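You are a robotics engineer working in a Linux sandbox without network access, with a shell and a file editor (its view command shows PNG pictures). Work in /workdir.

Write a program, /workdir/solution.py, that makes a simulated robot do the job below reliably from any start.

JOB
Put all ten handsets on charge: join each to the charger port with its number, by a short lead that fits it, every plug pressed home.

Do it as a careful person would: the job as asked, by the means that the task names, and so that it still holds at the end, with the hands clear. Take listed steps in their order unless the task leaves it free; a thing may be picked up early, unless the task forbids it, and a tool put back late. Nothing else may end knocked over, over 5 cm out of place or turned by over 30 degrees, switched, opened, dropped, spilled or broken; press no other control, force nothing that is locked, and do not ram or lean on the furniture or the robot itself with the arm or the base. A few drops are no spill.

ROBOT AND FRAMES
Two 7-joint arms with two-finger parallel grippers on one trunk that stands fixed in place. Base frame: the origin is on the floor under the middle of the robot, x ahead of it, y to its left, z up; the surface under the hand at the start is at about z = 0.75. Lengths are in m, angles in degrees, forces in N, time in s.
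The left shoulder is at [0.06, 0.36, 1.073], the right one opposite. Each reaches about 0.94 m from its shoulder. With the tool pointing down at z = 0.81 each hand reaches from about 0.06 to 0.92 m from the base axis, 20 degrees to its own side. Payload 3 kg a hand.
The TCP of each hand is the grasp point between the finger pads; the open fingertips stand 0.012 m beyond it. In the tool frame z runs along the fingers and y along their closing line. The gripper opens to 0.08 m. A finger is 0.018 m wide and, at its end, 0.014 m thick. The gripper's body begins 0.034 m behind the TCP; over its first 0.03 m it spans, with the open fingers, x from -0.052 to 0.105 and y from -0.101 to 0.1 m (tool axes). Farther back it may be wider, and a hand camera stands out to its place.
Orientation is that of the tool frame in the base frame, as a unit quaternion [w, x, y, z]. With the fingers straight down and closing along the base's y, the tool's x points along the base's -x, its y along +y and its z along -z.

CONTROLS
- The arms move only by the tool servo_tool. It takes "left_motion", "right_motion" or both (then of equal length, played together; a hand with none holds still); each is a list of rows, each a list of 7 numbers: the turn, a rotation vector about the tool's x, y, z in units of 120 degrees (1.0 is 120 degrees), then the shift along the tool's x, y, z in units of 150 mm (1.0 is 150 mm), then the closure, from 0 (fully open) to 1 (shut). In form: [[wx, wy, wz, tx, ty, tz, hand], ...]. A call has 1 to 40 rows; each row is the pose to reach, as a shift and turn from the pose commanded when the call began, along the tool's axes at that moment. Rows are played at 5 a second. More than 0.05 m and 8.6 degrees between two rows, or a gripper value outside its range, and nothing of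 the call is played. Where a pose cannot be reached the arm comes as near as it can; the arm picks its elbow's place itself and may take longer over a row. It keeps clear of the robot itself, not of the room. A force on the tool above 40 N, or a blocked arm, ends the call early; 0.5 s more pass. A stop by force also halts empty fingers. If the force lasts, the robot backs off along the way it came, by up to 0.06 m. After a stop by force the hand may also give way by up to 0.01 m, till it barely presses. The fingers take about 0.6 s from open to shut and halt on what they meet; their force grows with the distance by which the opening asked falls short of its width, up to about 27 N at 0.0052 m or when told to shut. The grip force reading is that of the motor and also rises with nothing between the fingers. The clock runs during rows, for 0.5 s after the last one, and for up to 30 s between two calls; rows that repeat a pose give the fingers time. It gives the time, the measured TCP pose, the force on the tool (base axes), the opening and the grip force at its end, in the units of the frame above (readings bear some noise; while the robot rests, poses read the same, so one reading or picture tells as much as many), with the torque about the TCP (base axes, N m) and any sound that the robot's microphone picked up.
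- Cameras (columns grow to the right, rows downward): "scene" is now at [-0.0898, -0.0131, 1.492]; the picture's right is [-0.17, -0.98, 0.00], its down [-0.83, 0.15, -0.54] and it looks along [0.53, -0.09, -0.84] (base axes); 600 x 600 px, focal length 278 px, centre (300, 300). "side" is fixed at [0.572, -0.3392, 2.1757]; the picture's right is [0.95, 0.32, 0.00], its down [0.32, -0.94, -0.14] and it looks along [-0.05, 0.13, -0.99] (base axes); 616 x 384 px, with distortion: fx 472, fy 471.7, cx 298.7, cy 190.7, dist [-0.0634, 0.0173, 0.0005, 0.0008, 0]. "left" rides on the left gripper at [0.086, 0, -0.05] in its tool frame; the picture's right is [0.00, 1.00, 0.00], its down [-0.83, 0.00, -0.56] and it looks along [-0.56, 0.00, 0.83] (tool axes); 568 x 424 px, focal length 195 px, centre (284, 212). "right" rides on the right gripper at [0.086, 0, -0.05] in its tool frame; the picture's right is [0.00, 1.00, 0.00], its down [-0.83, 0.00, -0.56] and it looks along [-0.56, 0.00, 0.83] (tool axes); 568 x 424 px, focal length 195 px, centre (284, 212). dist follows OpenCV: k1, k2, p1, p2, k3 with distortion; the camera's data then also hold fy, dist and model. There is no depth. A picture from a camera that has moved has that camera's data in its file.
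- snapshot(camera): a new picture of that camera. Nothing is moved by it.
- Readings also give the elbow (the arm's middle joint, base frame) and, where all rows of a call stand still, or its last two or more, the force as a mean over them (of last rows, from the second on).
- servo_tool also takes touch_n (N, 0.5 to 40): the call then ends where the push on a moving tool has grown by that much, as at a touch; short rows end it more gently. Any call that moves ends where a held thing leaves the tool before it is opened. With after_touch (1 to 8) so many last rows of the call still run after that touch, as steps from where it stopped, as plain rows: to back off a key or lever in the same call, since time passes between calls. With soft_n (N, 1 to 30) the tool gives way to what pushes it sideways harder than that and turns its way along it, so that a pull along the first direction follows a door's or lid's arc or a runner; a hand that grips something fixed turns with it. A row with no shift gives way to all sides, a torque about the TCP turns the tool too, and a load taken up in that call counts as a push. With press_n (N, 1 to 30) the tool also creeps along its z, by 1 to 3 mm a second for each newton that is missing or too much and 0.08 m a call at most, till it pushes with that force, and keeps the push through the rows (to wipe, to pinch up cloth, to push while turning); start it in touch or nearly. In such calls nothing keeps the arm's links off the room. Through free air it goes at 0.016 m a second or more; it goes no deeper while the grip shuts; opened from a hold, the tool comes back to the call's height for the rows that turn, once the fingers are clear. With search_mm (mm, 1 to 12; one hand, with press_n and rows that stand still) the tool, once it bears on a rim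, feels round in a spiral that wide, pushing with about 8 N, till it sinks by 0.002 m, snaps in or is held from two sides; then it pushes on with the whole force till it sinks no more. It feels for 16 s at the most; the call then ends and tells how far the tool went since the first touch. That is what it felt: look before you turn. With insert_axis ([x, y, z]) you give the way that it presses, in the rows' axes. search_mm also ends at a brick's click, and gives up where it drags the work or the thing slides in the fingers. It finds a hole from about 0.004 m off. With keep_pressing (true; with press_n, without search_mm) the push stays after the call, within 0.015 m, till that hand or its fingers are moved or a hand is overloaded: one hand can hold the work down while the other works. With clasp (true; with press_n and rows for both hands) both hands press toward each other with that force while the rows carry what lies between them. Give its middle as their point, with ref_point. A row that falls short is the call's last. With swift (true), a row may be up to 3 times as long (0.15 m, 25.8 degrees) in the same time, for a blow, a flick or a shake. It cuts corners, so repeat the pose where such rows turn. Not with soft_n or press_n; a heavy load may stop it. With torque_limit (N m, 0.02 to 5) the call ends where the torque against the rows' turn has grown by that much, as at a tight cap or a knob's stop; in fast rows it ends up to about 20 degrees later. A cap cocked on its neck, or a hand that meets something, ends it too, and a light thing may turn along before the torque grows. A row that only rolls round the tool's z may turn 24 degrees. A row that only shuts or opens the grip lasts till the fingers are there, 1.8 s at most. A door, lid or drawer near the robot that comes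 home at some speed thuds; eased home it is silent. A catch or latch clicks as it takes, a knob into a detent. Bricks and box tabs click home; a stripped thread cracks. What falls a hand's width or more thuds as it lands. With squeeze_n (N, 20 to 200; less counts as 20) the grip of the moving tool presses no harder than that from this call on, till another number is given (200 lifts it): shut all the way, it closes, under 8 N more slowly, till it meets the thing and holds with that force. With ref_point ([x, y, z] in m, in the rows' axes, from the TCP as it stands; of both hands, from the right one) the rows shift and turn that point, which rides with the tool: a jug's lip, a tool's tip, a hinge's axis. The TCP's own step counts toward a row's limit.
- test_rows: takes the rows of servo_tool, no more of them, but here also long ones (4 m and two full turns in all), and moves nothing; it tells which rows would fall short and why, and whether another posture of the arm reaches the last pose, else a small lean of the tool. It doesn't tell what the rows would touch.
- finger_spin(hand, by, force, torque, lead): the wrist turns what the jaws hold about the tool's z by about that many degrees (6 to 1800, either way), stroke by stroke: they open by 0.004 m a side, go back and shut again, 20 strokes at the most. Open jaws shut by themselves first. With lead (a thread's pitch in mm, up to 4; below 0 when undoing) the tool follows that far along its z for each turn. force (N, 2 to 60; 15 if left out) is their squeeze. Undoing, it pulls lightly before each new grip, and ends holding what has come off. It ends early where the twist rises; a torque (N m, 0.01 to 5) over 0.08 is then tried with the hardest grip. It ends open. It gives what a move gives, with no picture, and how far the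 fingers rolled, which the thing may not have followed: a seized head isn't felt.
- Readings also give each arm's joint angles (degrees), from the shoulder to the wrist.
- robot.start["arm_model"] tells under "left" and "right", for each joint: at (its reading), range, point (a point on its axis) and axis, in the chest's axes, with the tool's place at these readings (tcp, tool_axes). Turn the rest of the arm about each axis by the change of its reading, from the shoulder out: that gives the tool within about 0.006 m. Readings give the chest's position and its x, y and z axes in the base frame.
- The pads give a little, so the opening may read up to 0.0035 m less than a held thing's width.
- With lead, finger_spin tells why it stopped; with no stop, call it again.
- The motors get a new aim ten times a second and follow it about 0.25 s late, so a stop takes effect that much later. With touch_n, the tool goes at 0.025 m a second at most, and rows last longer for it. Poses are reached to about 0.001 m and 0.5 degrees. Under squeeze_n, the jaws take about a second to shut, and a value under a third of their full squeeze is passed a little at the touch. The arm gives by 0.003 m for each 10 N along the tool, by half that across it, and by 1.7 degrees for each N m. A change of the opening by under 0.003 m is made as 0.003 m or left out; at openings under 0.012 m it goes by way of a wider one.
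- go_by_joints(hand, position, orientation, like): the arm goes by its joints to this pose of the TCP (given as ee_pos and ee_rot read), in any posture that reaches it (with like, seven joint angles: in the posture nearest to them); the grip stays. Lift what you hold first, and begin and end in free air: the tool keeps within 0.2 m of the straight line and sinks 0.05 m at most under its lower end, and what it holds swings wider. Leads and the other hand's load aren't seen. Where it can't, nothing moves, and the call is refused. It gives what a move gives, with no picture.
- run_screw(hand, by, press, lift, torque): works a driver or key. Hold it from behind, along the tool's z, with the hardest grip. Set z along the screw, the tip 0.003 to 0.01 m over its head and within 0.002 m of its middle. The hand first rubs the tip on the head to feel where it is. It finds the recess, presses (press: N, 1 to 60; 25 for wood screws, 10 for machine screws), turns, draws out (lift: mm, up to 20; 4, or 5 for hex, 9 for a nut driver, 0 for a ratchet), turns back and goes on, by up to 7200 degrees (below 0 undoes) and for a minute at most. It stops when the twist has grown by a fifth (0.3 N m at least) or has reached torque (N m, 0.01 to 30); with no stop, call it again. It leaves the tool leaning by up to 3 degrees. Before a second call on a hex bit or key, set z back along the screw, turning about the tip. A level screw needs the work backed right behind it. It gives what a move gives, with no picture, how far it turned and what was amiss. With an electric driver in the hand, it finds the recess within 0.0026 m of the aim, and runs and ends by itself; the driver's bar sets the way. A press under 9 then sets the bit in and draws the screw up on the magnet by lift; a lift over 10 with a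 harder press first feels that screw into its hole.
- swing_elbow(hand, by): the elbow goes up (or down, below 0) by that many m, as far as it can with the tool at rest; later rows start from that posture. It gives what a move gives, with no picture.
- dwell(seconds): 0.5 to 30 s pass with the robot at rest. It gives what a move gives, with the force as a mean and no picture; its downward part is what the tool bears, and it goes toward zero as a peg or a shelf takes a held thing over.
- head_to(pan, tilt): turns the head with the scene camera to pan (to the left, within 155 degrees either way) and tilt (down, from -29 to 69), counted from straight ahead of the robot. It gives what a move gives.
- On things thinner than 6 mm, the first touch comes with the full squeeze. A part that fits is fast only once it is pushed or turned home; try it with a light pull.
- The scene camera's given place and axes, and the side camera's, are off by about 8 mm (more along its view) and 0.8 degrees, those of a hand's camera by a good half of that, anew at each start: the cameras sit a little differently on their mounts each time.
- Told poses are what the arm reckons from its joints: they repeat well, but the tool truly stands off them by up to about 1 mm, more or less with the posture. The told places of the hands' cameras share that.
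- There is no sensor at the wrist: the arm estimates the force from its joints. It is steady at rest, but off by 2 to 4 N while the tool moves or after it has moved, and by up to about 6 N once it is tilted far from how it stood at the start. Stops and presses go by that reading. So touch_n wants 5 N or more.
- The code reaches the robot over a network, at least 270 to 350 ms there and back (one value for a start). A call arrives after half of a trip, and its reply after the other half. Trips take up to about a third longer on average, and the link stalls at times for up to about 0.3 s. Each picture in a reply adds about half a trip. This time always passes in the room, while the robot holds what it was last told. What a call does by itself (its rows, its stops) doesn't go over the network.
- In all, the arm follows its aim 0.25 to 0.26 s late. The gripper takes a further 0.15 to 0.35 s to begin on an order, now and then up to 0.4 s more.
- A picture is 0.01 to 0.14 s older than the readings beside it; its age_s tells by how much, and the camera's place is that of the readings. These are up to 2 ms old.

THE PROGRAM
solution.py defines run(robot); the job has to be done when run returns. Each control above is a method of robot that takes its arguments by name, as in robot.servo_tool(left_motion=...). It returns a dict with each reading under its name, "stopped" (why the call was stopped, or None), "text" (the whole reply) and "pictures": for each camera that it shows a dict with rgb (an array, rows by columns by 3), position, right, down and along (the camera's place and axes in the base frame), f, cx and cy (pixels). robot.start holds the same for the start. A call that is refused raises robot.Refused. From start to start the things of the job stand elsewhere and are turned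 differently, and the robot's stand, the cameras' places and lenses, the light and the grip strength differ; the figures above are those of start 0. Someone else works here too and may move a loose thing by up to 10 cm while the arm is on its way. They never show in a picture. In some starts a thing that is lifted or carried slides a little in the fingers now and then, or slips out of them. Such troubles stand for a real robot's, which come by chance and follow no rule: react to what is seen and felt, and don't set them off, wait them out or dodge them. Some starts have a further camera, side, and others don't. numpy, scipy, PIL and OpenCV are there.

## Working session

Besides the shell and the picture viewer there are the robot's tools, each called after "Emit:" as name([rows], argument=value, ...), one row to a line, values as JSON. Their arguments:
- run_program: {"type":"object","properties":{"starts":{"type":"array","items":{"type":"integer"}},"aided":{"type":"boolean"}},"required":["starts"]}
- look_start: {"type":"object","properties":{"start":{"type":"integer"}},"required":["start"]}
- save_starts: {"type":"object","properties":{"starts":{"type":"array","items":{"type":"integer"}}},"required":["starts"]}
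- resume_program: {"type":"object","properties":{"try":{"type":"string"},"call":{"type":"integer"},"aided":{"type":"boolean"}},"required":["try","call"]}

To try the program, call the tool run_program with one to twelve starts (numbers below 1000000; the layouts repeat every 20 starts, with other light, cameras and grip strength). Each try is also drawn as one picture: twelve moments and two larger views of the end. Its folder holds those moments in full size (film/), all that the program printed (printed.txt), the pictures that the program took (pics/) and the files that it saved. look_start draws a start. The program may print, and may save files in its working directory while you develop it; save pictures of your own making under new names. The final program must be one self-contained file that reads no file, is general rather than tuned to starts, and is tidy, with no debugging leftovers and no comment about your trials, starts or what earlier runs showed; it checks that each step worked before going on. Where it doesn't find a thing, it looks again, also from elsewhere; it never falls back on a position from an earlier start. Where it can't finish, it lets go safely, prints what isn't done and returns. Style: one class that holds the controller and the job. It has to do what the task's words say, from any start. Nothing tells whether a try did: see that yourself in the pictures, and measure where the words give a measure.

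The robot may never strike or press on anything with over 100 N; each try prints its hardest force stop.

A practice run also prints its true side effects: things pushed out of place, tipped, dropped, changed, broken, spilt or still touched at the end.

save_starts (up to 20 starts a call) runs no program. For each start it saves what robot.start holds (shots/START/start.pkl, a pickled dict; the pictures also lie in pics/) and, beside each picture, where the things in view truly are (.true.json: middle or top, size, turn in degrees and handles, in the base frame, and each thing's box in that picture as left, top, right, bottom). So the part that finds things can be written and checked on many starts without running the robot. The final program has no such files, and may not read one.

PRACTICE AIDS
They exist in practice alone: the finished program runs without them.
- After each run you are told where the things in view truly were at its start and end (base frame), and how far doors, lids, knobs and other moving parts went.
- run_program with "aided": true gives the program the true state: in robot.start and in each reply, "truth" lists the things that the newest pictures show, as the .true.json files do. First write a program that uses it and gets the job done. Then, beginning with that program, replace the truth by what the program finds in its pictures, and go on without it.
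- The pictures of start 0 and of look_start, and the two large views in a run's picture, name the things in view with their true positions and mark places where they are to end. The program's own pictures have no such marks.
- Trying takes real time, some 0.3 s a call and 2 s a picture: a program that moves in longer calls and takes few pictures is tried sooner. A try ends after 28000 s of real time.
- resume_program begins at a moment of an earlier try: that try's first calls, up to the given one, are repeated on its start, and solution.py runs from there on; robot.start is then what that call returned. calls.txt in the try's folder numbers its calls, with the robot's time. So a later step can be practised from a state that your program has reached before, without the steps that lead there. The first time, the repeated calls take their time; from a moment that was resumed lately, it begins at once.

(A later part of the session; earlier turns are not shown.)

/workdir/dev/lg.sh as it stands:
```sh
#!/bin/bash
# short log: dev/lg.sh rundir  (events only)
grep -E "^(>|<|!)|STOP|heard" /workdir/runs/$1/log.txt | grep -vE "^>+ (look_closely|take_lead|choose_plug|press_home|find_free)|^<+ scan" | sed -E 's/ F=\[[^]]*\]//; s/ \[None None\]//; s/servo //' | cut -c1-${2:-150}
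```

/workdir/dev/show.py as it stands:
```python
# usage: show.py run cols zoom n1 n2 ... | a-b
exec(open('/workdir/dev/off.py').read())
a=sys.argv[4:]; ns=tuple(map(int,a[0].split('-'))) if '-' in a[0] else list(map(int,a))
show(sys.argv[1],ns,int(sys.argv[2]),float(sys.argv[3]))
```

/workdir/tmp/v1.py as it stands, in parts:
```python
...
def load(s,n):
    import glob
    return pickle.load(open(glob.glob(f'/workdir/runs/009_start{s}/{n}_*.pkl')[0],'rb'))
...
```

Emit:
run_program(starts=[0,5,9], aided=true)

```text
start 0: the program ran to its end; ended at 265 s after 116 calls; force stops 0; side effects: none; picture: runs/015_start0/film.png
truly, at the start (base frame, m): short white lead middle [0.637, 0.218, 0.752]; wide white plug middle [0.585, 0.145, 0.754], turned -2.0 degrees; narrow white plug middle [0.627, 0.15, 0.753], turned 107.0 degrees; short black lead middle [0.364, -0.5, 0.752]; wide black plug middle [0.348, -0.411, 0.754], turned 87.0 degrees; round-pin black plug middle [0.39, -0.414, 0.754], turned -109.0 degrees; short white lead middle [0.52, 0.238, 0.752]; wide white plug middle [0.5, 0.15, 0.754], turned -89.0 degrees; narrow white plug middle [0.542, 0.151, 0.753], turned 93.0 degrees; short white lead middle [0.38, 0.23, 0.756]; wide white plug middle [0.338, 0.153, 0.754], turned -105.0 degrees; narrow white plug middle [0.378, 0.142, 0.753], turned -79.0 degrees; short black lead middle [0.67, -0.495, 0.752]; wide black plug middle [0.67, -0.404, 0.754], turned 77.0 degrees; round-pin black plug middle [0.711, -0.414, 0.754], turned -118.0 degrees; short white lead middle [0.57, -0.426, 0.752]
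truly, at the end (base frame, m): short white lead middle [0.637, 0.218, 0.752]; wide white plug middle [0.585, 0.145, 0.754], turned -2.0 degrees; narrow white plug middle [0.627, 0.15, 0.753], turned 107.0 degrees; short black lead middle [0.4, -0.211, 0.806]; wide black plug middle [0.482, -0.236, 0.79], turned -90.0 degrees; round-pin black plug middle [0.36, -0.125, 0.756], turned 8.0 degrees; short white lead middle [0.52, 0.238, 0.752]; wide white plug middle [0.5, 0.15, 0.754], turned -89.0 degrees; narrow white plug middle [0.542, 0.151, 0.753], turned 93.0 degrees; short white lead middle [0.38, 0.23, 0.756]; wide white plug middle [0.338, 0.153, 0.754], turned -68.0 degrees; narrow white plug middle [0.378, 0.142, 0.753], turned -79.0 degrees; short black lead middle [0.67, -0.495, 0.752]; wide black plug middle [0.67, -0.404, 0.754], turned 77.0 degrees; round-pin black plug middle [0.711, -0.414, 0.754], turned -118.0 degrees; short white lead middle [0.57, -0.426, 0.752]
handset 9: the fingers hold something else
handset 9: the fingers hold something else
handset 9: the fingers hold something else
handset 9: the fingers hold something else
[0, 0, 0, 0, 0, 0, 0, 0, 1, 0] 264

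start 5: the program ran to its end; ended at 496 s after 202 calls; force stops 0; side effects: none; picture: runs/015_start5/film.png
truly, at the start (base frame, m): short white lead middle [0.637, 0.206, 0.752]; wide white plug middle [0.616, 0.119, 0.754], turned -101.0 degrees; narrow white plug middle [0.658, 0.119, 0.753], turned 92.0 degrees; short black lead middle [0.332, -0.512, 0.752]; wide black plug middle [0.277, -0.44, 0.754], turned 114.0 degrees; round-pin black plug middle [0.315, -0.423, 0.754], turned -105.0 degrees; short white lead middle [0.448, 0.19, 0.752]; wide white plug middle [0.46, 0.101, 0.754], turned -39.0 degrees; narrow white plug middle [0.499, 0.117, 0.753], turned 108.0 degrees; short white lead middle [0.348, 0.185, 0.753]; wide white plug middle [0.292, 0.113, 0.754], turned 24.0 degrees; narrow white plug middle [0.33, 0.1, 0.753], turned -11.0 degrees; short black lead middle [0.642, -0.401, 0.752]; wide black plug middle [0.626, -0.312, 0.754], turned 86.0 degrees; round-pin black plug middle [0.668, -0.314, 0.754], turned -108.0 degrees; short white lead middle [0.591, -0.528, 0.752]
truly, at the end (base frame, m): short white lead middle [0.637, 0.206, 0.752]; wide white plug middle [0.616, 0.119, 0.754], turned -101.0 degrees; narrow white plug middle [0.658, 0.119, 0.753], turned 92.0 degrees; short black lead middle [0.488, -0.275, 0.88]; wide black plug middle [0.436, -0.286, 0.793], turned -91.0 degrees; round-pin black plug middle [0.508, -0.287, 0.886], turned 7.0 degrees; short white lead middle [0.448, 0.19, 0.752]; wide white plug middle [0.46, 0.101, 0.754], turned -72.0 degrees; narrow white plug middle [0.499, 0.117, 0.753], turned 109.0 degrees; short white lead middle [0.358, -0.276, 0.776]; wide white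 plug middle [0.431, -0.324, 0.79], turned -89.0 degrees; narrow white plug middle [0.341, -0.155, 0.753], turned 175.0 degrees; short black lead middle [0.642, -0.401, 0.752]; wide black plug middle [0.626, -0.312, 0.754], turned 86.0 degrees; round-pin black plug middle [0.668, -0.314, 0.754], turned -108.0 degrees; short white lead middle [0.591, -0.528, 0.752]
handset 9: the left hand fell short of its aim
handset 10: the plug cannot be reached as it lies
handset 10: the plug cannot be reached as it lies
handset 10: the plug cannot be reached as it lies
handset 10: the plug cannot be reached as it lies
[0, 0, 0, 0, 0, 0, 0, 0, 2, 1] 495

start 9: the program ran to its end; ended at 735 s after 294 calls; force stops 1, the hardest at 40 N; side effects: cs lead6 b is still touched; cs lead6 is still touched; picture: runs/015_start9/film.png
truly, at the start (base frame, m): short white lead middle [0.592, 0.106, 0.753]; wide white plug middle [0.607, 0.018, 0.754], turned -63.0 degrees; narrow white plug middle [0.644, 0.037, 0.753], turned 145.0 degrees; short black lead middle [0.287, -0.533, 0.752]; wide black plug middle [0.295, -0.443, 0.754], turned 71.0 degrees; round-pin black plug middle [0.335, -0.456, 0.754], turned -123.0 degrees; short white lead middle [0.463, 0.231, 0.752]; wide white plug middle [0.447, 0.143, 0.754], turned -86.0 degrees; narrow white plug middle [0.489, 0.146, 0.753], turned 96.0 degrees; short white lead middle [0.339, 0.093, 0.752]; wide white plug middle [0.281, 0.024, 0.754], turned -119.0 degrees; narrow white plug middle [0.319, 0.006, 0.753], turned 66.0 degrees; short black lead middle [0.599, -0.455, 0.752]; wide black plug middle [0.603, -0.365, 0.754], turned 70.0 degrees; round-pin black plug middle [0.644, -0.377,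 0.754], turned -115.0 degrees; short white lead middle [0.603, -0.541, 0.753]
truly, at the end (base frame, m): short white lead middle [0.592, 0.106, 0.753]; wide white plug middle [0.607, 0.018, 0.754], turned -63.0 degrees; narrow white plug middle [0.644, 0.037, 0.753], turned 145.0 degrees; short black lead middle [0.489, -0.273, 0.881]; wide black plug middle [0.436, -0.284, 0.793], turned -90.0 degrees; round-pin black plug middle [0.508, -0.286, 0.883], turned -1.0 degrees; short white lead middle [0.463, 0.231, 0.752]; wide white plug middle [0.447, 0.143, 0.754], turned -86.0 degrees; narrow white plug middle [0.489, 0.146, 0.753], turned 96.0 degrees; short white lead middle [0.327, 0.083, 0.752]; wide white plug middle [0.259, 0.012, 0.754], turned -114.0 degrees; narrow white plug middle [0.357, -0.011, 0.753], turned 86.0 degrees; short black lead middle [0.599, -0.455, 0.752]; round-pin black plug middle [0.644, -0.377, 0.754], turned -115.0 degrees; short white lead middle [0.603, -0.541, 0.753]; wide white plug middle [0.591, -0.452, 0.754], turned 84.0 degrees
handset 9: stopped in row 9 (left hand): the held thing left the tool; the commanded pose is now the measured one
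handset 10: stopped in row 6 (right hand): the held thing left the tool; the commanded pose is now the measured one
handset 10: the plug cannot be reached as it lies
handset 7: stopped in row 1 (right hand): the force on the tool passed its limit at 40 N (the readings are from after the stop); the commanded pose is now the measured one
handset 7: the left hand fell short of its aim
Traceback (most recent call last):
  File "solution.py", line 1102, in move
    super().move(ways)
    ~~~~~~~~~~~~^^^^^^
  File "solution.py", line 531, in move
    raise Setback(f'the {hand} hand fell short of its aim')
<run_path>.Setback: the left hand fell short of its aim

During handling of the above exception, another exception occurred:

Traceback (most recent call last):
  File "solution.py", line 1102, in move
    super().move(ways)
    ~~~~~~~~~~~~^^^^^^
  File "solution.py", line 531, in move
    raise Setback(f'the {hand} hand fell short of its aim')
<run_path>.Setback: the left hand fell short of its aim
```

```bash
cd /workdir && dev/lg.sh 015_start0 170 | tail -22; echo; dev/lg.sh 015_start5 170 | tail -52
```

```text
>> pick [left <b black 0.82 (0.3610,-0.1142) 96 c25> 0.900]
<<< look_closely <b black 0.77 (0.3602,-0.1163) 97 c5>
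!!! SETBACK in pick the fingers hold something else
> recover [<slot 9>]
> plug_in_small [<slot 9>]
<< find_free_end <b black 0.85 (0.3599,-0.1142) 96 c25>
>> pick [left <b black 0.85 (0.3599,-0.1142) 96 c25> 0.900]
<<< look_closely <b black 0.77 (0.3591,-0.1166) 99 c5>
!!! SETBACK in pick the fingers hold something else
> recover [<slot 9>]
> plug_in_small [<slot 9>]
<< find_free_end <b black 0.83 (0.3602,-0.1145) 96 c25>
>> pick [left <b black 0.83 (0.3602,-0.1145) 96 c25> 0.900]
<<< look_closely <b black 0.78 (0.3590,-0.1157) 98 c5>
!!! SETBACK in pick the fingers hold something else
> recover [<slot 9>]
> plug_in_small [<slot 9>]
<< find_free_end <b black 0.85 (0.3593,-0.1141) 97 c26>
>> pick [left <b black 0.85 (0.3593,-0.1141) 97 c26> 0.900]
<<< look_closely <b black 0.76 (0.3586,-0.1162) 98 c5>
!!! SETBACK in pick the fingers hold something else
> recover [<slot 9>]

> plug_in_small [<slot 9>]
<< find_free_end <b black 0.88 (0.2476,-0.2265) 196 c28>
>> pick [left <b black 0.88 (0.2476,-0.2265) 196 c28> 0.900]
<<< look_closely <b black 0.81 (0.2466,-0.2271) 197 c9>
<< pick None [<held black face [-0.0012  0.      0.0099] w 0.0100> None]
>> hand_over [left]
<< hand_over None [None <held black face [0.0007 0.     0.0243] w 0.0104>]
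#99 t=249.1 r=292 right=10 press=24 soft_=5 | p=[0.5108, -0.2874, 0.8964] w=0.0104 q=[-15, 2, 24, 146, -2, 31, 10]  heard: snap
> plug_in_wide [<slot 10>]
>>>> scan [front]
>>>> scan [right front]
<<< choose_plug [right front <w wide 0.85 (0.2802,-0.3459) 116 c45>]
>>> fetch [<w wide 0.85 (0.2802,-0.3459) 116 c45>]
<<<< look_closely <w wide 0.89 (0.2799,-0.3472) 115 c11>
>>>> scan [front]
<<< choose_plug [front <w wide 0.88 (0.2945,-0.2068) 262 c45>]
>>> fetch [<w wide 0.88 (0.2945,-0.2068) 262 c45>]
<<<< look_closely <w wide 0.86 (0.2937,-0.2061) 264 c15>
>>>> scan [front]
>>>> scan [right front]
>>>> scan [left front]
<<< choose_plug [left front <w wide 0.78 (0.2864,0.1027) 243 c45>]
>>> pick [right <w wide 0.78 (0.2864,0.1027) 243 c45> 1.090]
<<<< look_closely <w wide 0.89 (0.2874,0.1019) 244 c7>
<<< pick None [None <held wide face [-0.0022  0.      0.0094] w 0.0152>]
>> hand_over [right]
<< hand_over None [<held wide face [ 0.0035 -0.      0.0238] w 0.0074> None]
#162 t=406.1 r=462 left_=10 press=16 searc=5 | p=[0.4268, -0.3243, 0.8012] w=0.0070 q=[44, 64, 33, 68, -60, 57, 95] STOP  10 (left hand): sank the left : [-0.0005, 0.0001
> plug_in_small [<slot 10>]
<< find_free_end <w white 0.83 (0.3413,-0.1430) 84 c44>
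>> pick [left <w white 0.83 (0.3413,-0.1430) 84 c44> 0.900]
<<< look_closely <w white 0.90 (0.3401,-0.1444) 84 c9>
!!! SETBACK in pick the plug cannot be reached as it lies
> recover [<slot 10>]
> plug_in_small [<slot 10>]
<< find_free_end <w white 0.82 (0.3417,-0.1430) 83 c44>
>> pick [left <w white 0.82 (0.3417,-0.1430) 83 c44> 0.900]
<<< look_closely <w white 0.90 (0.3396,-0.1449) 84 c8>
!!! SETBACK in pick the plug cannot be reached as it lies
> recover [<slot 10>]
> plug_in_small [<slot 10>]
<< find_free_end <w white 0.83 (0.3413,-0.1430) 83 c44>
>> pick [left <w white 0.83 (0.3413,-0.1430) 83 c44> 0.900]
<<< look_closely <w white 0.90 (0.3399,-0.1440) 84 c8>
!!! SETBACK in pick the plug cannot be reached as it lies
> recover [<slot 10>]
> plug_in_small [<slot 10>]
<< find_free_end <w white 0.81 (0.3413,-0.1430) 84 c44>
>> pick [left <w white 0.81 (0.3413,-0.1430) 84 c44> 0.900]
<<< look_closely <w white 0.90 (0.3401,-0.1444) 84 c9>
!!! SETBACK in pick the plug cannot be reached as it lies
> recover [<slot 10>]
```

```bash
cd /workdir && dev/lg.sh 015_start9 170 | grep -v "scan \["
```

```text
> survey []
> plug_in_wide [<slot 9>]
<<< choose_plug [right front <b wide 0.84 (0.2987,-0.4324) 71 c45>]
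>>> fetch [<b wide 0.84 (0.2987,-0.4324) 71 c45>]
<<<< look_closely <b wide 0.83 (0.2976,-0.4320) 71 c16>
#41 t=86.9 r=74 left_=34 | p=[0.2928, -0.4394, 0.9617] w=0.0000 q=[55, 50, 26, 73, -18, 34, -188] STOP  9 (left hand): the held thing left the tool heard: thud
!!! SETBACK in fetch stopped in row 9 (left hand): the held thing left the tool; the commanded pose is now the measured one
> recover [<slot 9>]
> plug_in_wide [<slot 9>]
<<< choose_plug [right front <b wide 0.87 (0.3036,-0.4324) 54 c21>]
>>> fetch [<b wide 0.87 (0.3036,-0.4324) 54 c21>]
<<<< look_closely <b wide 0.86 (0.3026,-0.4318) 55 c17>
<<< choose_plug [front <b wide 0.82 (0.2883,-0.0180) 234 c23>]
>>> pick [right <b wide 0.82 (0.2883,-0.0180) 234 c23> 1.090]
<<<< look_closely <b wide 0.76 (0.2883,-0.0169) 230 c7>
<<< pick None [None <held wide face [-0.002  0.     0.009] w 0.0152>]
>> hand_over [right]
<< hand_over None [<held wide face [0.0038 0.     0.0227] w 0.0074> None]
#83 t=201.7 r=205 left_=10 press=16 searc=5 | p=[0.4272, -0.2862, 0.8015] w=0.0071 q=[36, 60, 38, 80, -66, 55, 99] STOP  10 (left hand): sank the left : [-0.0007, -0.0002
> plug_in_small [<slot 9>]
<< find_free_end <b black 0.83 (0.2429,-0.1993) 183 c27>
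>> pick [left <b black 0.83 (0.2429,-0.1993) 183 c27> 0.900]
<<< look_closely <b black 0.80 (0.2428,-0.1992) 184 c9>
<< pick None [<held black face [-0.0018  0.      0.0093] w 0.0102> None]
>> hand_over [left]
<< hand_over None [None <held black face [ 0.0002 -0.      0.0246] w 0.0102>]
#104 t=250.7 r=278 right=10 press=16 searc=5 | p=[0.5078, -0.2856, 0.8963] w=0.0102 q=[-15, 2, 24, 146, -1, 32, 10] STOP  10 (right hand): sank the right : [0.0, 0.0, -0.
> plug_in_wide [<slot 10>]
<<< choose_plug [front <w wide 0.84 (0.2987,-0.3166) 50 c4>]
>>> fetch [<w wide 0.84 (0.2987,-0.3166) 50 c4>]
<<<< look_closely <w wide 0.89 (0.2980,-0.3146) 49 c11>
<<< choose_plug [front <w wide 0.88 (0.2924,-0.2065) 261 c45>]
>>> fetch [<w wide 0.88 (0.2924,-0.2065) 261 c45>]
<<<< look_closely <w wide 0.87 (0.2920,-0.2055) 261 c16>
<<< choose_plug [front <w wide 0.81 (0.3376,0.0929) 255 c5>]
>>> fetch [<w wide 0.81 (0.3376,0.0929) 255 c5>]
<<<< look_closely <w wide 0.86 (0.3369,0.0936) 255 c10>
<<< choose_plug [left front <w wide 0.79 (0.2710,0.0191) 236 c45>]
>>> pick [right <w wide 0.79 (0.2710,0.0191) 236 c45> 1.090]
<<<< look_closely <w wide 0.78 (0.2710,0.0193) 237 c6>
<<< pick None [None <held wide face [-0.0014  0.      0.0103] w 0.0149>]
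#160 t=402.5 r=441 right=20 | p=[0.2709, 0.019, 0.8832] w=0.0000 q=[-41, -5, 103, 150, 10, 29, -4] STOP  6 (right hand): the held thing left the tool
!!! SETBACK in plug_in_wide stopped in row 6 (right hand): the held thing left the tool; the commanded pose is now the measured one
> recover [<slot 10>]
> plug_in_wide [<slot 10>]
<<< choose_plug [front <w wide 0.83 (0.3116,-0.0068) 287 c23>]
>>> pick [right <w wide 0.83 (0.3116,-0.0068) 287 c23> 1.090]
<<<< look_closely <w wide 0.77 (0.3102,-0.0086) 287 c9>
<<< pick None [None <held wide face [-0.0012  0.      0.011 ] w 0.0149>]
>> hand_over [right]
<< hand_over None [<held wide face [0.0039 0.     0.0223] w 0.0074> None]
#185 t=473.9 r=525 left_=10 press=16 searc=5 | p=[0.427, -0.3241, 0.8] w=0.0071 q=[45, 64, 32, 68, -60, 57, 95] STOP  10 (left hand): sank the left : [-0.0015, -0.0001, -
> plug_in_small [<slot 10>]
<< find_free_end <w white 0.89 (0.3407,-0.1477) 90 c43>
>> pick [left <w white 0.89 (0.3407,-0.1477) 90 c43> 0.900]
<<< look_closely <w white 0.89 (0.3409,-0.1505) 88 c8>
!!! SETBACK in pick the plug cannot be reached as it lies
> recover [<slot 10>]
> plug_in_small [<slot 10>]
<< find_free_end <w white 0.88 (0.3414,-0.1476) 89 c43>
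>> pick [left <w white 0.88 (0.3414,-0.1476) 89 c43> 0.900]
<<< look_closely <w white 0.88 (0.3408,-0.1506) 89 c8>
<< pick None [<held white face [-0.0021  0.      0.0095] w 0.0109> None]
>> hand_over [left]
<< hand_over None [None <held white face [ 0.0003 -0.      0.0225] w 0.0112>]
#215 t=550.2 r=611 right=10 press=16 searc=5 | p=[0.5079, -0.3257, 0.9272] w=0.0112 q=[-7, -3, 11, 147, 2, 36, -87] STOP  10 (right hand): sank the right : [-0.001, -0.00
> plug_in_wide [<slot 7>]
<<< choose_plug [right front <b wide 0.81 (0.4667,-0.4507) 63 c45>]
>>> fetch [<b wide 0.81 (0.4667,-0.4507) 63 c45>]
<<<< look_closely <b wide 0.87 (0.4643,-0.4544) 63 c16>
<<< choose_plug [front <b wide 0.84 (0.2871,-0.0283) 234 c24>]
>>> pick [right <b wide 0.84 (0.2871,-0.0283) 234 c24> 1.090]
<<<< look_closely <b wide 0.85 (0.2875,-0.0262) 228 c7>
#248 t=636.4 r=704 right=1 | p=[0.2882, -0.0283, 0.7703] w=0.0264 q=[32, 20, 16, 151, -39, 10, 37] STOP  1 (right hand): the force on the tool passed its limit at 40 N (t
!!! SETBACK in pick stopped in row 1 (right hand): the force on the tool passed its limit at 40 N (the readings are from after the stop); the commanded pose is now the me
> recover [<slot 7>]
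> plug_in_wide [<slot 7>]
<<< choose_plug [front <b wide 0.79 (0.2881,-0.0287) 231 c23>]
>>> pick [right <b wide 0.79 (0.2881,-0.0287) 231 c23> 1.090]
<<<< look_closely <b wide 0.83 (0.2889,-0.0273) 225 c7>
<<< pick None [None <held wide face [-0.0024  0.      0.009 ] w 0.0152>]
>> hand_over [right]
<< hand_over None [<held wide face [0.0045 0.     0.0239] w 0.0071> None]
#273 t=695.8 r=787 left_=10 press=16 searc=5 | p=[0.427, -0.2101, 0.8017] w=0.0071 q=[26, 50, 39, 99, -70, 48, 104] STOP  10 (left hand): sank the left : [-0.0018, -0.000
> plug_in_small [<slot 7>]
<< find_free_end <b black 0.82 (0.2979,-0.0665) 99 c41>
>> pick [left <b black 0.82 (0.2979,-0.0665) 99 c41> 0.900]
<<< look_closely <b black 0.86 (0.2969,-0.0633) 99 c9>
<< pick None [<held black face [-0.0018  0.      0.0094] w 0.0102> None]
>> hand_over [left]
!!! SETBACK in hand_over the left hand fell short of its aim
> recover [<slot 7>]
!!! SETBACK in recover the left hand fell short of its aim
```

```bash
cd /workdir && grep -E "snaps" runs/015_start9/log.txt | awk '{printf "%s:%s ", $1, substr($5,7,1)}'; echo; sed -n '/#238 /,/#251 /p' runs/015_start9/log.txt | grep "^#" | cut -c1-150;  sed -n '/#280 /,$p' runs/015_start9/log.txt | cut -c1-150
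```

```text
#2:l #3:r #5:r #8:r #10:r #12:r #14:r #18:l #20:l #22:l #24:l #26:l #30:r #32:r #37:l #48:r #50:r #55:l #65:r #67:r #81:l #87:l #89:l #102:r #107:r #108:s #110:r #114:l #124:r #128:l #138:r #140:r #148:r #152:l #156:r #167:r #169:r #183:l #189:l #191:l #198:l #200:l #213:r #218:r #219:s #221:r #223:r #225:r #229:l #233:r #243:r #245:r #255:r #257:r #271:l #277:l #279:l #292:l #293:r #294:s 
#238 t=608.4 r=677 servo right=3 | p=[0.3219, 0.187, 1.0597] w=0.0152 F=[0.0, -1.4, -1.2] q=[58, 10, 7, 107, -2, 62, -179] 
#239 t=612.2 r=683 servo right=15 | p=[0.2957, -0.0144, 0.77] w=0.0152 F=[-4.3, -3.6, 14.7] q=[53, 20, 1, 150, -6, 10, -185] 
#240 t=614.0 r=686 servo right=1 | p=[0.2956, -0.0146, 0.7701] w=0.0322 F=[-1.8, -1.3, 1.1] q=[54, 20, 1, 150, -6, 10, -184] 
#241 t=620.5 r=690 servo right=28 | p=[0.3628, -0.0849, 1.0534] w=0.0322 F=[-1.3, -0.7, 0.1] q=[23, -18, 15, 138, 13, 70, -58] 
#242 t=624.3 r=692 servo right=15 | p=[0.3947, -0.1228, 0.9436] w=0.0322 F=[-0.9, 0.2, -1.0] q=[11, -3, 21, 140, 13, 61, 23] 
#243 t=624.3 r=693 snaps camer=right 
#244 t=630.6 r=697 servo right=13 | p=[0.2853, -0.0291, 0.8381] w=0.0322 F=[-1.4, -0.8, -1.1] q=[18, 6, 36, 156, -11, 20, 33] 
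#245 t=630.6 r=698 snaps camer=right 
#246 t=633.5 r=701 servo right=6 | p=[0.2866, -0.0277, 0.775] w=0.0322 F=[0.4, -1.2, 0.4] q=[27, 20, 21, 152, -35, 12, 33] 
#247 t=635.1 r=703 servo right=4 | p=[0.2867, -0.0273, 0.7696] w=0.0322 F=[-4.8, -4.6, 18.9] q=[31, 21, 17, 151, -39, 11, 36] 
#248 t=636.4 r=704 servo right=1 | p=[0.2882, -0.0283, 0.7703] w=0.0264 F=[-0.3, 0.9, -0.1] q=[32, 20, 16, 151, -39, 10, 37] STOP  1 (right hand): the
#249 t=637.8 r=706 servo left_=1 | p=[0.3601, 0.3998, 1.3999] w=0.0239 F=[0.3, 0.1, 0.7] q=[-4, -34, -2, 101, -1, 113, -56] 
#250 t=639.3 r=707 servo right=1 | p=[0.288, -0.0283, 0.7702] w=0.0232 F=[-0.2, 0.7, 0.0] q=[32, 20, 16, 151, -39, 10, 37] 
#251 t=641.1 r=708 servo right=5 | p=[0.286, -0.0281, 0.8601] w=0.0232 F=[-0.7, 0.6, -2.2] q=[17, 1, 39, 156, -4, 22, 11] 
#280 t=711.2 r=800 servo left_=5 | p=[0.2969, -0.0614, 0.7746] w=0.0322 F=[-0.2, 0.9, 0.0] q=[-1, 45, 54, 133, -67, 38, 13] 
#281 t=712.8 r=801 servo left_=4 | p=[0.2974, -0.0617, 0.7634] w=0.0322 F=[0.6, 0.3, -0.2] q=[0, 46, 52, 132, -69, 38, 14] 
#282 t=714.2 r=802 servo left_=1 | p=[0.2975, -0.0615, 0.7634] w=0.0102 F=[0.6, 0.3, -0.1] q=[0, 46, 52, 132, -69, 38, 14] 
<< pick None [<held black face [-0.0018  0.      0.0094] w 0.0102> None]
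#283 t=718.6 r=808 servo left_=14 | p=[0.3356, -0.103, 0.8826] w=0.0102 F=[1.0, 0.4, -2.0] q=[-21, 53, 74, 145, -153, 57, 118] 
>> hand_over [left]
#284 t=721.2 r=811 go_by hand=right | p=[0.3701, -0.1372, 1.0593] w=0.0322 F=[-0.5, -0.4, -1.8] q=[24, -22, -1, 144, 29, 72, -124] 
#285 t=723.6 r=814 servo right=8 | p=[0.3544, -0.1226, 0.911] w=0.0322 F=[-1.2, 1.6, -1.1] q=[28, -7, 1, 153, 39, 50, -136] 
#286 t=725.0 r=816 servo right=3 | p=[0.3501, -0.1179, 0.9005] w=0.0322 F=[0.6, -1.8, -1.9] q=[29, -5, 2, 153, 41, 48, -137] 
#287 t=726.7 r=820 servo right=1 | p=[0.3502, -0.118, 0.9007] w=0.0102 F=[-0.2, -1.5, -1.3] q=[29, -5, 2, 153, 40, 48, -136] 
#288 t=728.1 r=823 servo left_=1 | p=[0.3355, -0.1028, 0.8822] w=0.0322 F=[1.2, 0.1, -1.8] q=[-21, 53, 74, 145, -154, 57, 119] 
#289 t=731.1 r=828 servo left_=9 | p=[0.2511, -0.0187, 0.9764] w=0.0322 F=[1.3, 1.1, -3.0] q=[-47, 84, 93, 171, -146, 78, 90] 
!!! SETBACK in hand_over the left hand fell short of its aim
> recover [<slot 7>]
#290 t=732.5 r=830 servo left_=1 | p=[0.2509, -0.019, 0.9766] w=0.0242 F=[1.3, 0.9, -3.1] q=[-47, 84, 93, 171, -147, 78, 90] 
#291 t=733.5 r=832 servo left_=5 | p=[0.2509, -0.019, 0.9766] w=0.0242 F=[1.2, 1.0, -3.1] q=[-47, 84, 93, 171, -147, 78, 90] 
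!!! SETBACK in recover the left hand fell short of its aim
#292 t=733.5 r=833 snaps camer=left 
#293 t=733.5 r=835 snaps camer=right 
#294 t=733.5 r=836 snaps camer=scene 
```

```bash
cd /workdir && grep -E "snaps" runs/015_start0/log.txt | awk '{printf "%s:%s ", $1, substr($5,7,1)}' | tail -c 200; echo; grep -B1 -A7 "pick \[left" runs/015_start0/log.txt | head -12 | cut -c1-150; dev/lg.sh 015_start5 170 | grep -B6 -A3 "fell short"; grep -B8 -A12 "fell short" runs/015_start5/log.txt | cut -c1-150
```

```text
#2:l #3:r #5:r #8:r #10:r #12:r #14:r #18:l #20:l #22:l #24:l #26:l #30:r #32:r #36:l #46:r #48:r #62:l #68:l #70:l #80:l #82:l #92:l #94:l #104:l #106:l #115:r #116:s 
<< find_free_end <b black 0.82 (0.3610,-0.1142) 96 c25> [None None]
>> pick [left <b black 0.82 (0.3610,-0.1142) 96 c25> 0.900]
>>> look_closely [left <b black 0.82 (0.3610,-0.1142) 96 c25> [[ 0.3608 -0.1122  0.763 ] R(yaw 96 z [ 0. -0. -1.])]]
#69 t=169.9 r=171 servo left_=20 | p=[0.3615, -0.1124, 0.8374] w=0.0325 F=[2.3, 0.1, -1.3] q=[5, 38, 52, 122, -47, 43, 5] 
#70 t=169.9 r=172 snaps camer=left 
<<< look_closely <b black 0.77 (0.3602,-0.1163) 97 c5> [None None]
#71 t=173.3 r=174 servo left_=4 | p=[0.3608, -0.1143, 0.776] w=0.0325 F=[-0.3, -1.8, -0.1] q=[11, 45, 44, 119, -53, 38, 10] 
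#72 t=175.2 r=175 servo left_=5 | p=[0.3594, -0.1137, 0.7623] w=0.0322 F=[1.6, -2.4, 1.1] q=[13, 46, 42, 119, -54, 37, 11] 
#73 t=176.7 r=176 servo left_=1 | p=[0.3595, -0.1142, 0.7624] w=0.0121 F=[3.0, -1.9, 0.0] q=[13, 46, 42, 119, -54, 37, 11] 
--
<< find_free_end <b black 0.85 (0.3599,-0.1142) 96 c25> [None None]
>> pick [left <b black 0.85 (0.3599,-0.1142) 96 c25> 0.900]
> plug_in_wide [<slot 9>]
>>>> scan [left front]
>>>> scan [front]
>>>> scan [right front]
<<< choose_plug [right front <b wide 0.84 (0.2724,-0.4303) 114 c45>]
>>> fetch [<b wide 0.84 (0.2724,-0.4303) 114 c45>]
!!! SETBACK in look_closely the left hand fell short of its aim
> recover [<slot 9>]
> plug_in_wide [<slot 9>]
>>>> scan [front]
#32 t=61.3 r=52 snaps camer=right 
<<<< scan [<w white 0.89 (0.3196,-0.3294) 114 c45> <b wide 0.84 (0.2724,-0.4303) 114 c45> <w wide 0.84 (0.2806,-0.3466) 115 c45> <b wide 0.82 (0.4583,
<<< choose_plug [right front <b wide 0.84 (0.2724,-0.4303) 114 c45>] [None None]
>>> fetch [<b wide 0.84 (0.2724,-0.4303) 114 c45>]
>>>> look_closely [left <b wide 0.84 (0.2724,-0.4303) 114 c45> [[ 0.2765 -0.4394  0.7649] R(yaw 114 z [ 0.11 -0.24 -0.97])]]
#33 t=66.9 r=59 servo right=3 | p=[0.4259, -0.4335, 1.0596] w=0.0322 F=[-1.7, -1.7, -0.4] q=[-26, -18, 15, 137, 1, 80, -13] 
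#34 t=68.9 r=61 go_by hand=right | p=[0.3598, -0.4003, 1.4006] w=0.0322 F=[-1.7, -1.8, -2.1] q=[-5, -34, -2, 101, -1, 113, -57] 
#35 t=74.7 r=65 servo left_=25 | p=[0.2747, -0.4397, 0.9461] w=0.0326 F=[0.6, 0.3, -0.8] q=[53, 62, 44, 56, -46, 61, 26] 
!!! SETBACK in look_closely the left hand fell short of its aim
> recover [<slot 9>]
#36 t=76.1 r=66 servo left_=1 | p=[0.2746, -0.4397, 0.9462] w=0.0244 F=[0.6, 0.2, -0.7] q=[53, 62, 44, 56, -46, 61, 26] 
#37 t=78.0 r=66 servo left_=5 | p=[0.2653, -0.4183, 1.0327] w=0.0244 F=[1.4, -0.3, -0.6] q=[49, 52, 47, 62, -42, 65, 26] 
#38 t=79.0 r=67 servo left_=1 | p=[0.2654, -0.4178, 1.06] w=0.0244 F=[1.0, 0.0, -0.6] q=[50, 51, 47, 60, -41, 68, 25] 
#39 t=82.5 r=69 go_by hand=left | p=[0.3597, 0.3997, 1.4005] w=0.0244 F=[0.9, -0.7, -0.3] q=[-5, -34, -2, 101, -1, 113, -57] 
#40 t=83.9 r=70 servo right=1 | p=[0.3599, -0.4001, 1.4004] w=0.0241 F=[-0.3, -1.3, -0.9] q=[-5, -34, -2, 101, -1, 113, -56] 
> plug_in_wide [<slot 9>]
>> take_lead [black]
>>> choose_plug [black]
>>>> scan [front]
#41 t=87.5 r=72 servo right=13 | p=[0.3955, -0.1222, 0.9433] w=0.0322 F=[-1.2, -0.1, 1.1] q=[-9, -4, 40, 140, 14, 61, 22] 
#42 t=87.5 r=72 snaps camer=right 
```

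```bash
cd /workdir && python3 dev/show.py 015_start9 3 1 81 87 102 107 110 124 138 148 183 213 218 221 && cp tmp/m.png tmp/m1.png && python3 dev/show.py 015_start9 3 1 243 245 271 277 292 293 && cp tmp/m.png tmp/m2.png; python3 dev/show.py 015_start0 2 1 68 70
```

```text
(no output)
```

View /workdir/tmp/m1.png

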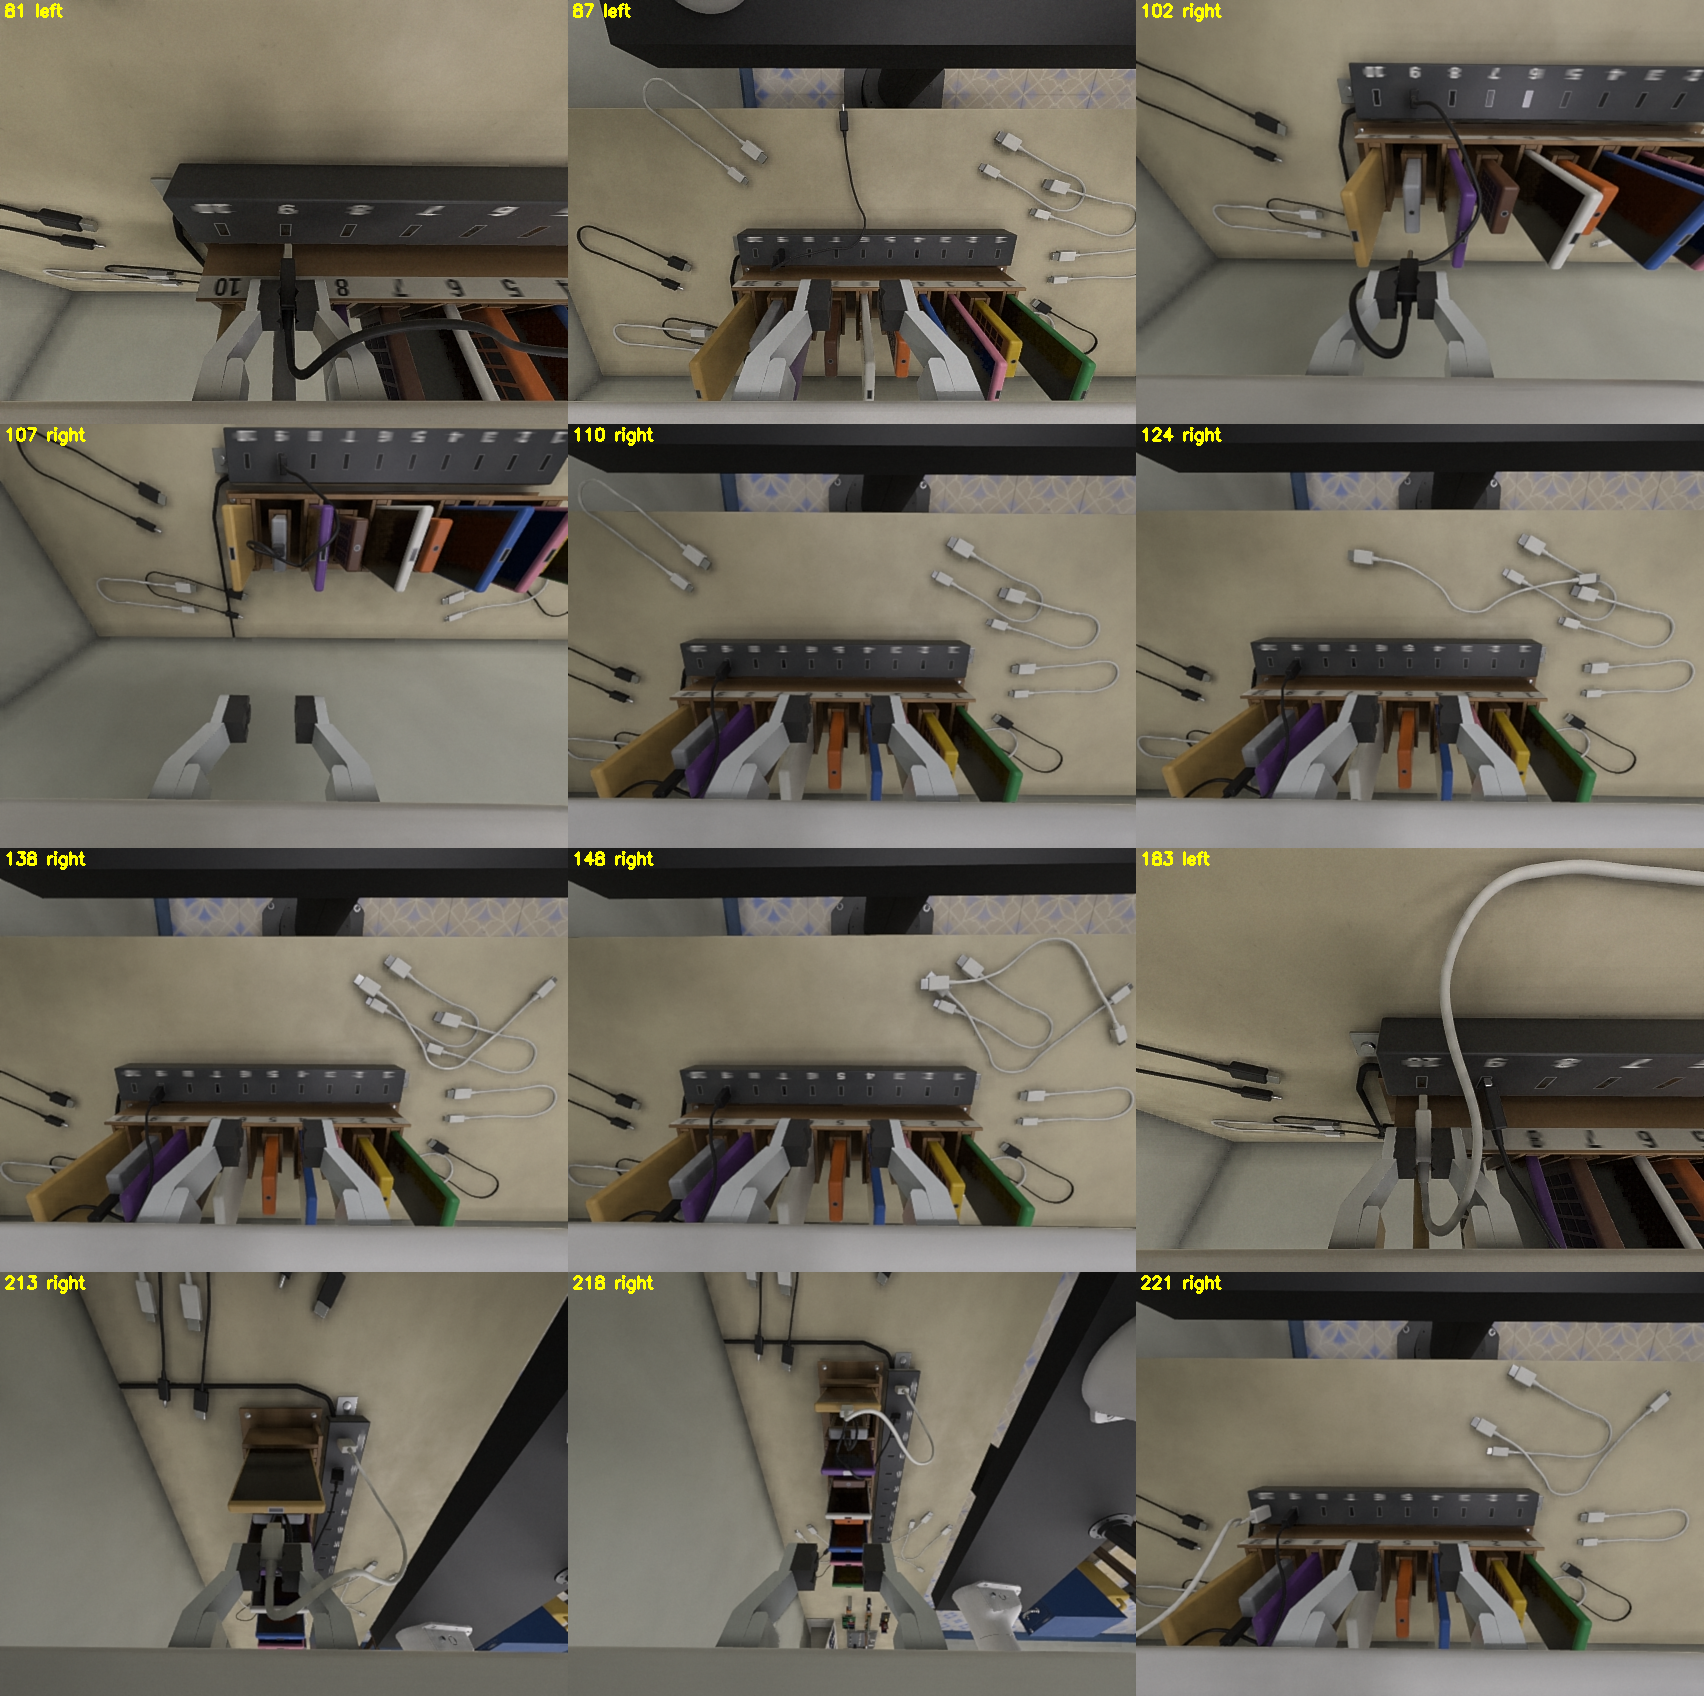

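View /workdir/tmp/m2.png

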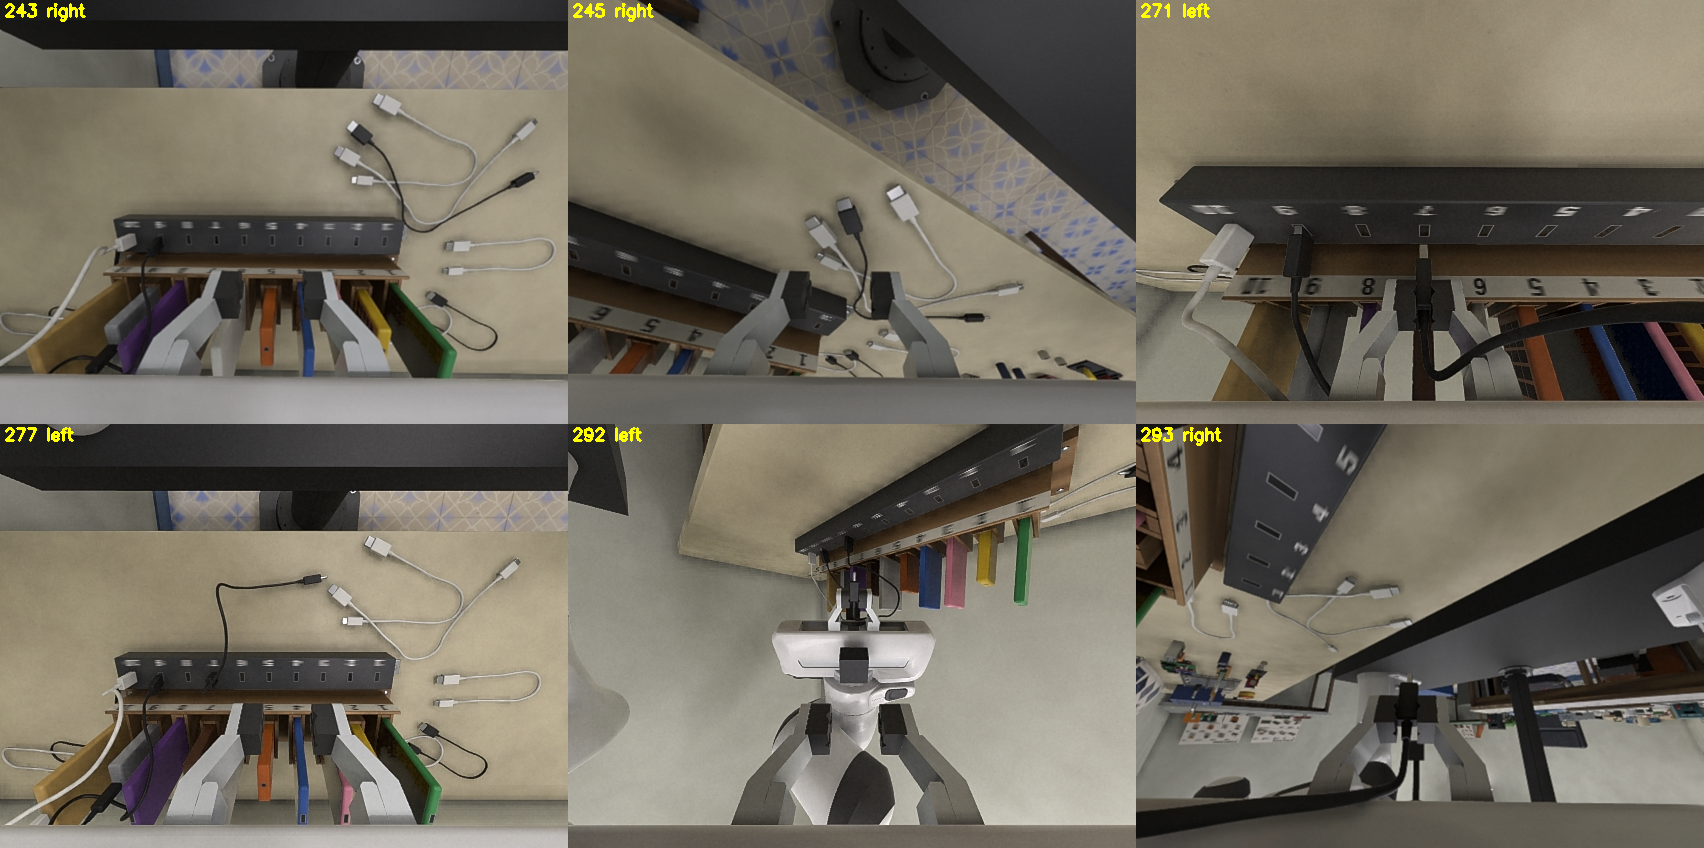

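View /workdir/tmp/m.png

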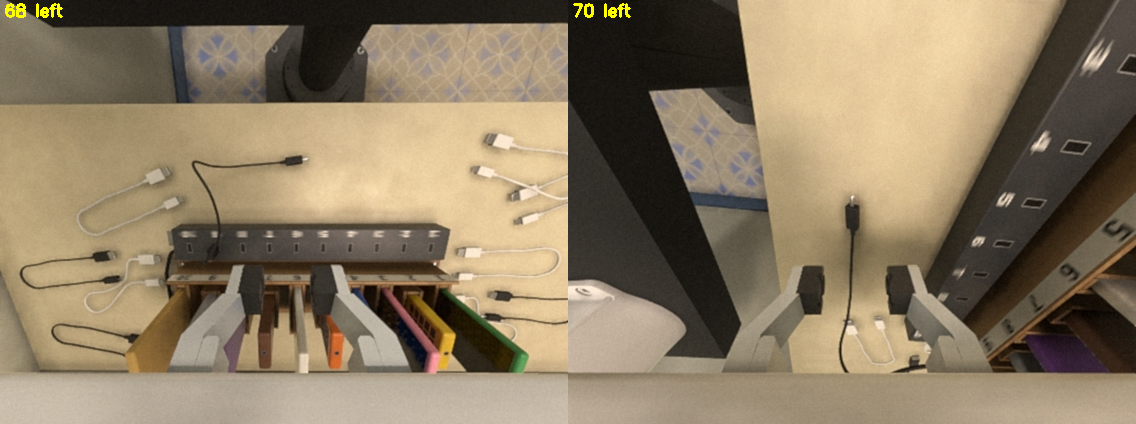

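```bash
cd /workdir && cat > tmp/t1.py <<'E'
import pickle,glob,sys
for d in sys.argv[1:]:
    last={}
    for f in sorted(glob.glob(f'/workdir/runs/{d}/v*.pkl')):
        v=pickle.load(open(f,'rb'))
        T=[t for t in v['truth'] if 'plug' in t['name'] and t['centre'][2]>0.775]
        s=' '.join('%s %s t%s;'%(t['name'][:7],t['centre'],t.get('tilt')) for t in T)
        if s and s!=last: print(d,f[-8:-4],s)
        last=s
E
python3 tmp/t1.py 015_start5 015_start9 013_start0; sed -n '/#102 /,/#107 /p;/#179 /,/#188 /p' runs/015_start9/log.txt | cut -c1-170
```

```text
015_start5 0081 wide bl [0.431, -0.286, 0.79] t2;
015_start5 0105 wide bl [0.436, -0.286, 0.793] t15; round-p [0.508, -0.287, 0.886] t3;
015_start5 0166 wide bl [0.436, -0.286, 0.793] t15; round-p [0.508, -0.287, 0.886] t3; wide wh [0.431, -0.324, 0.79] t2;
015_start9 0087 wide bl [0.432, -0.286, 0.79] t1;
015_start9 0110 wide bl [0.436, -0.284, 0.793] t17; round-p [0.508, -0.286, 0.883] t0;
015_start9 0221 wide bl [0.436, -0.284, 0.793] t15; round-p [0.508, -0.286, 0.883] t0;
013_start0 0092 wide bl [0.482, -0.236, 0.789] t0;
#102 t=243.1 r=262 snaps camer=right 
#103 t=245.8 r=266 servo right=7 | p=[0.5078, -0.2858, 0.9117] w=0.0102 F=[-0.4, -0.7, -0.5] q=[-15, 0, 25, 146, 0, 34, 9] 
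#104 t=250.7 r=278 servo right=10 press=16 searc=5 | p=[0.5078, -0.2856, 0.8963] w=0.0102 F=[-1.0, -0.5, 0.7] q=[-15, 2, 24, 146, -1, 32, 10] STOP  10 (right hand): sank 
#105 t=256.6 r=288 servo right=1 | p=[0.5077, -0.2856, 0.8965] w=0.0170 F=[0.8, -1.4, 0.5] q=[-15, 2, 24, 146, -1, 32, 10] 
#106 t=259.0 r=293 servo right=8 | p=[0.5632, -0.2859, 1.0206] w=0.0242 F=[0.0, -0.7, -0.2] q=[-15, -4, 23, 130, 2, 53, 7] 
#107 t=259.0 r=293 snaps camer=right 
#179 t=449.4 r=487 servo right=5 | p=[0.3589, -0.1426, 1.1296] w=0.0319 F=[-0.3, -0.1, -3.3] q=[19, -44, 1, 157, 50, 61, -94] 
#180 t=452.1 r=491 go_by hand=right | p=[0.3603, -0.3998, 1.4] w=0.0319 F=[-0.4, 0.3, -0.6] q=[-4, -34, -2, 101, -1, 113, -56] 
<< hand_over None [<held wide face [0.0039 0.     0.0223] w 0.0074> None]
#181 t=454.3 r=495 servo left_=6 | p=[0.338, -0.1646, 1.0445] w=0.0071 F=[-0.6, 0.0, -0.8] q=[11, 10, 57, 117, -34, 54, 88] 
#182 t=458.1 r=501 servo left_=15 | p=[0.4274, -0.3232, 0.8206] w=0.0071 F=[0.3, 0.3, -1.0] q=[42, 62, 35, 70, -60, 58, 94] 
>> press_home [left [ 0.432 -0.324  0.779] 180]
#183 t=458.1 r=502 snaps camer=left 
#184 t=459.8 r=504 servo left_=2 | p=[0.4283, -0.3246, 0.8142] w=0.0071 F=[0.1, -0.1, -2.0] q=[43, 63, 34, 68, -60, 58, 93] 
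#185 t=473.9 r=525 servo left_=10 press=16 searc=5 | p=[0.427, -0.3241, 0.8] w=0.0071 F=[0.7, 0.6, -0.5] q=[45, 64, 32, 68, -60, 57, 95] STOP  10 (left hand): sank the le
#186 t=475.3 r=527 servo left_=1 | p=[0.4269, -0.324, 0.7999] w=0.0242 F=[0.5, 0.2, -1.5] q=[45, 64, 32, 68, -60, 57, 95] 
#187 t=477.9 r=529 servo left_=9 | p=[0.3552, -0.3269, 0.9855] w=0.0242 F=[1.1, -0.8, -2.1] q=[44, 44, 40, 77, -51, 70, 94] 
> plug_in_small [<slot 10>]
>> find_free_end [<slot 10>]
#188 t=480.9 r=531 servo left_=11 | p=[0.3745, -0.2248, 0.9547] w=0.0242 F=[0.6, 0.2, 2.1] q=[17, 47, 54, 87, -19, 72, 71] 
```

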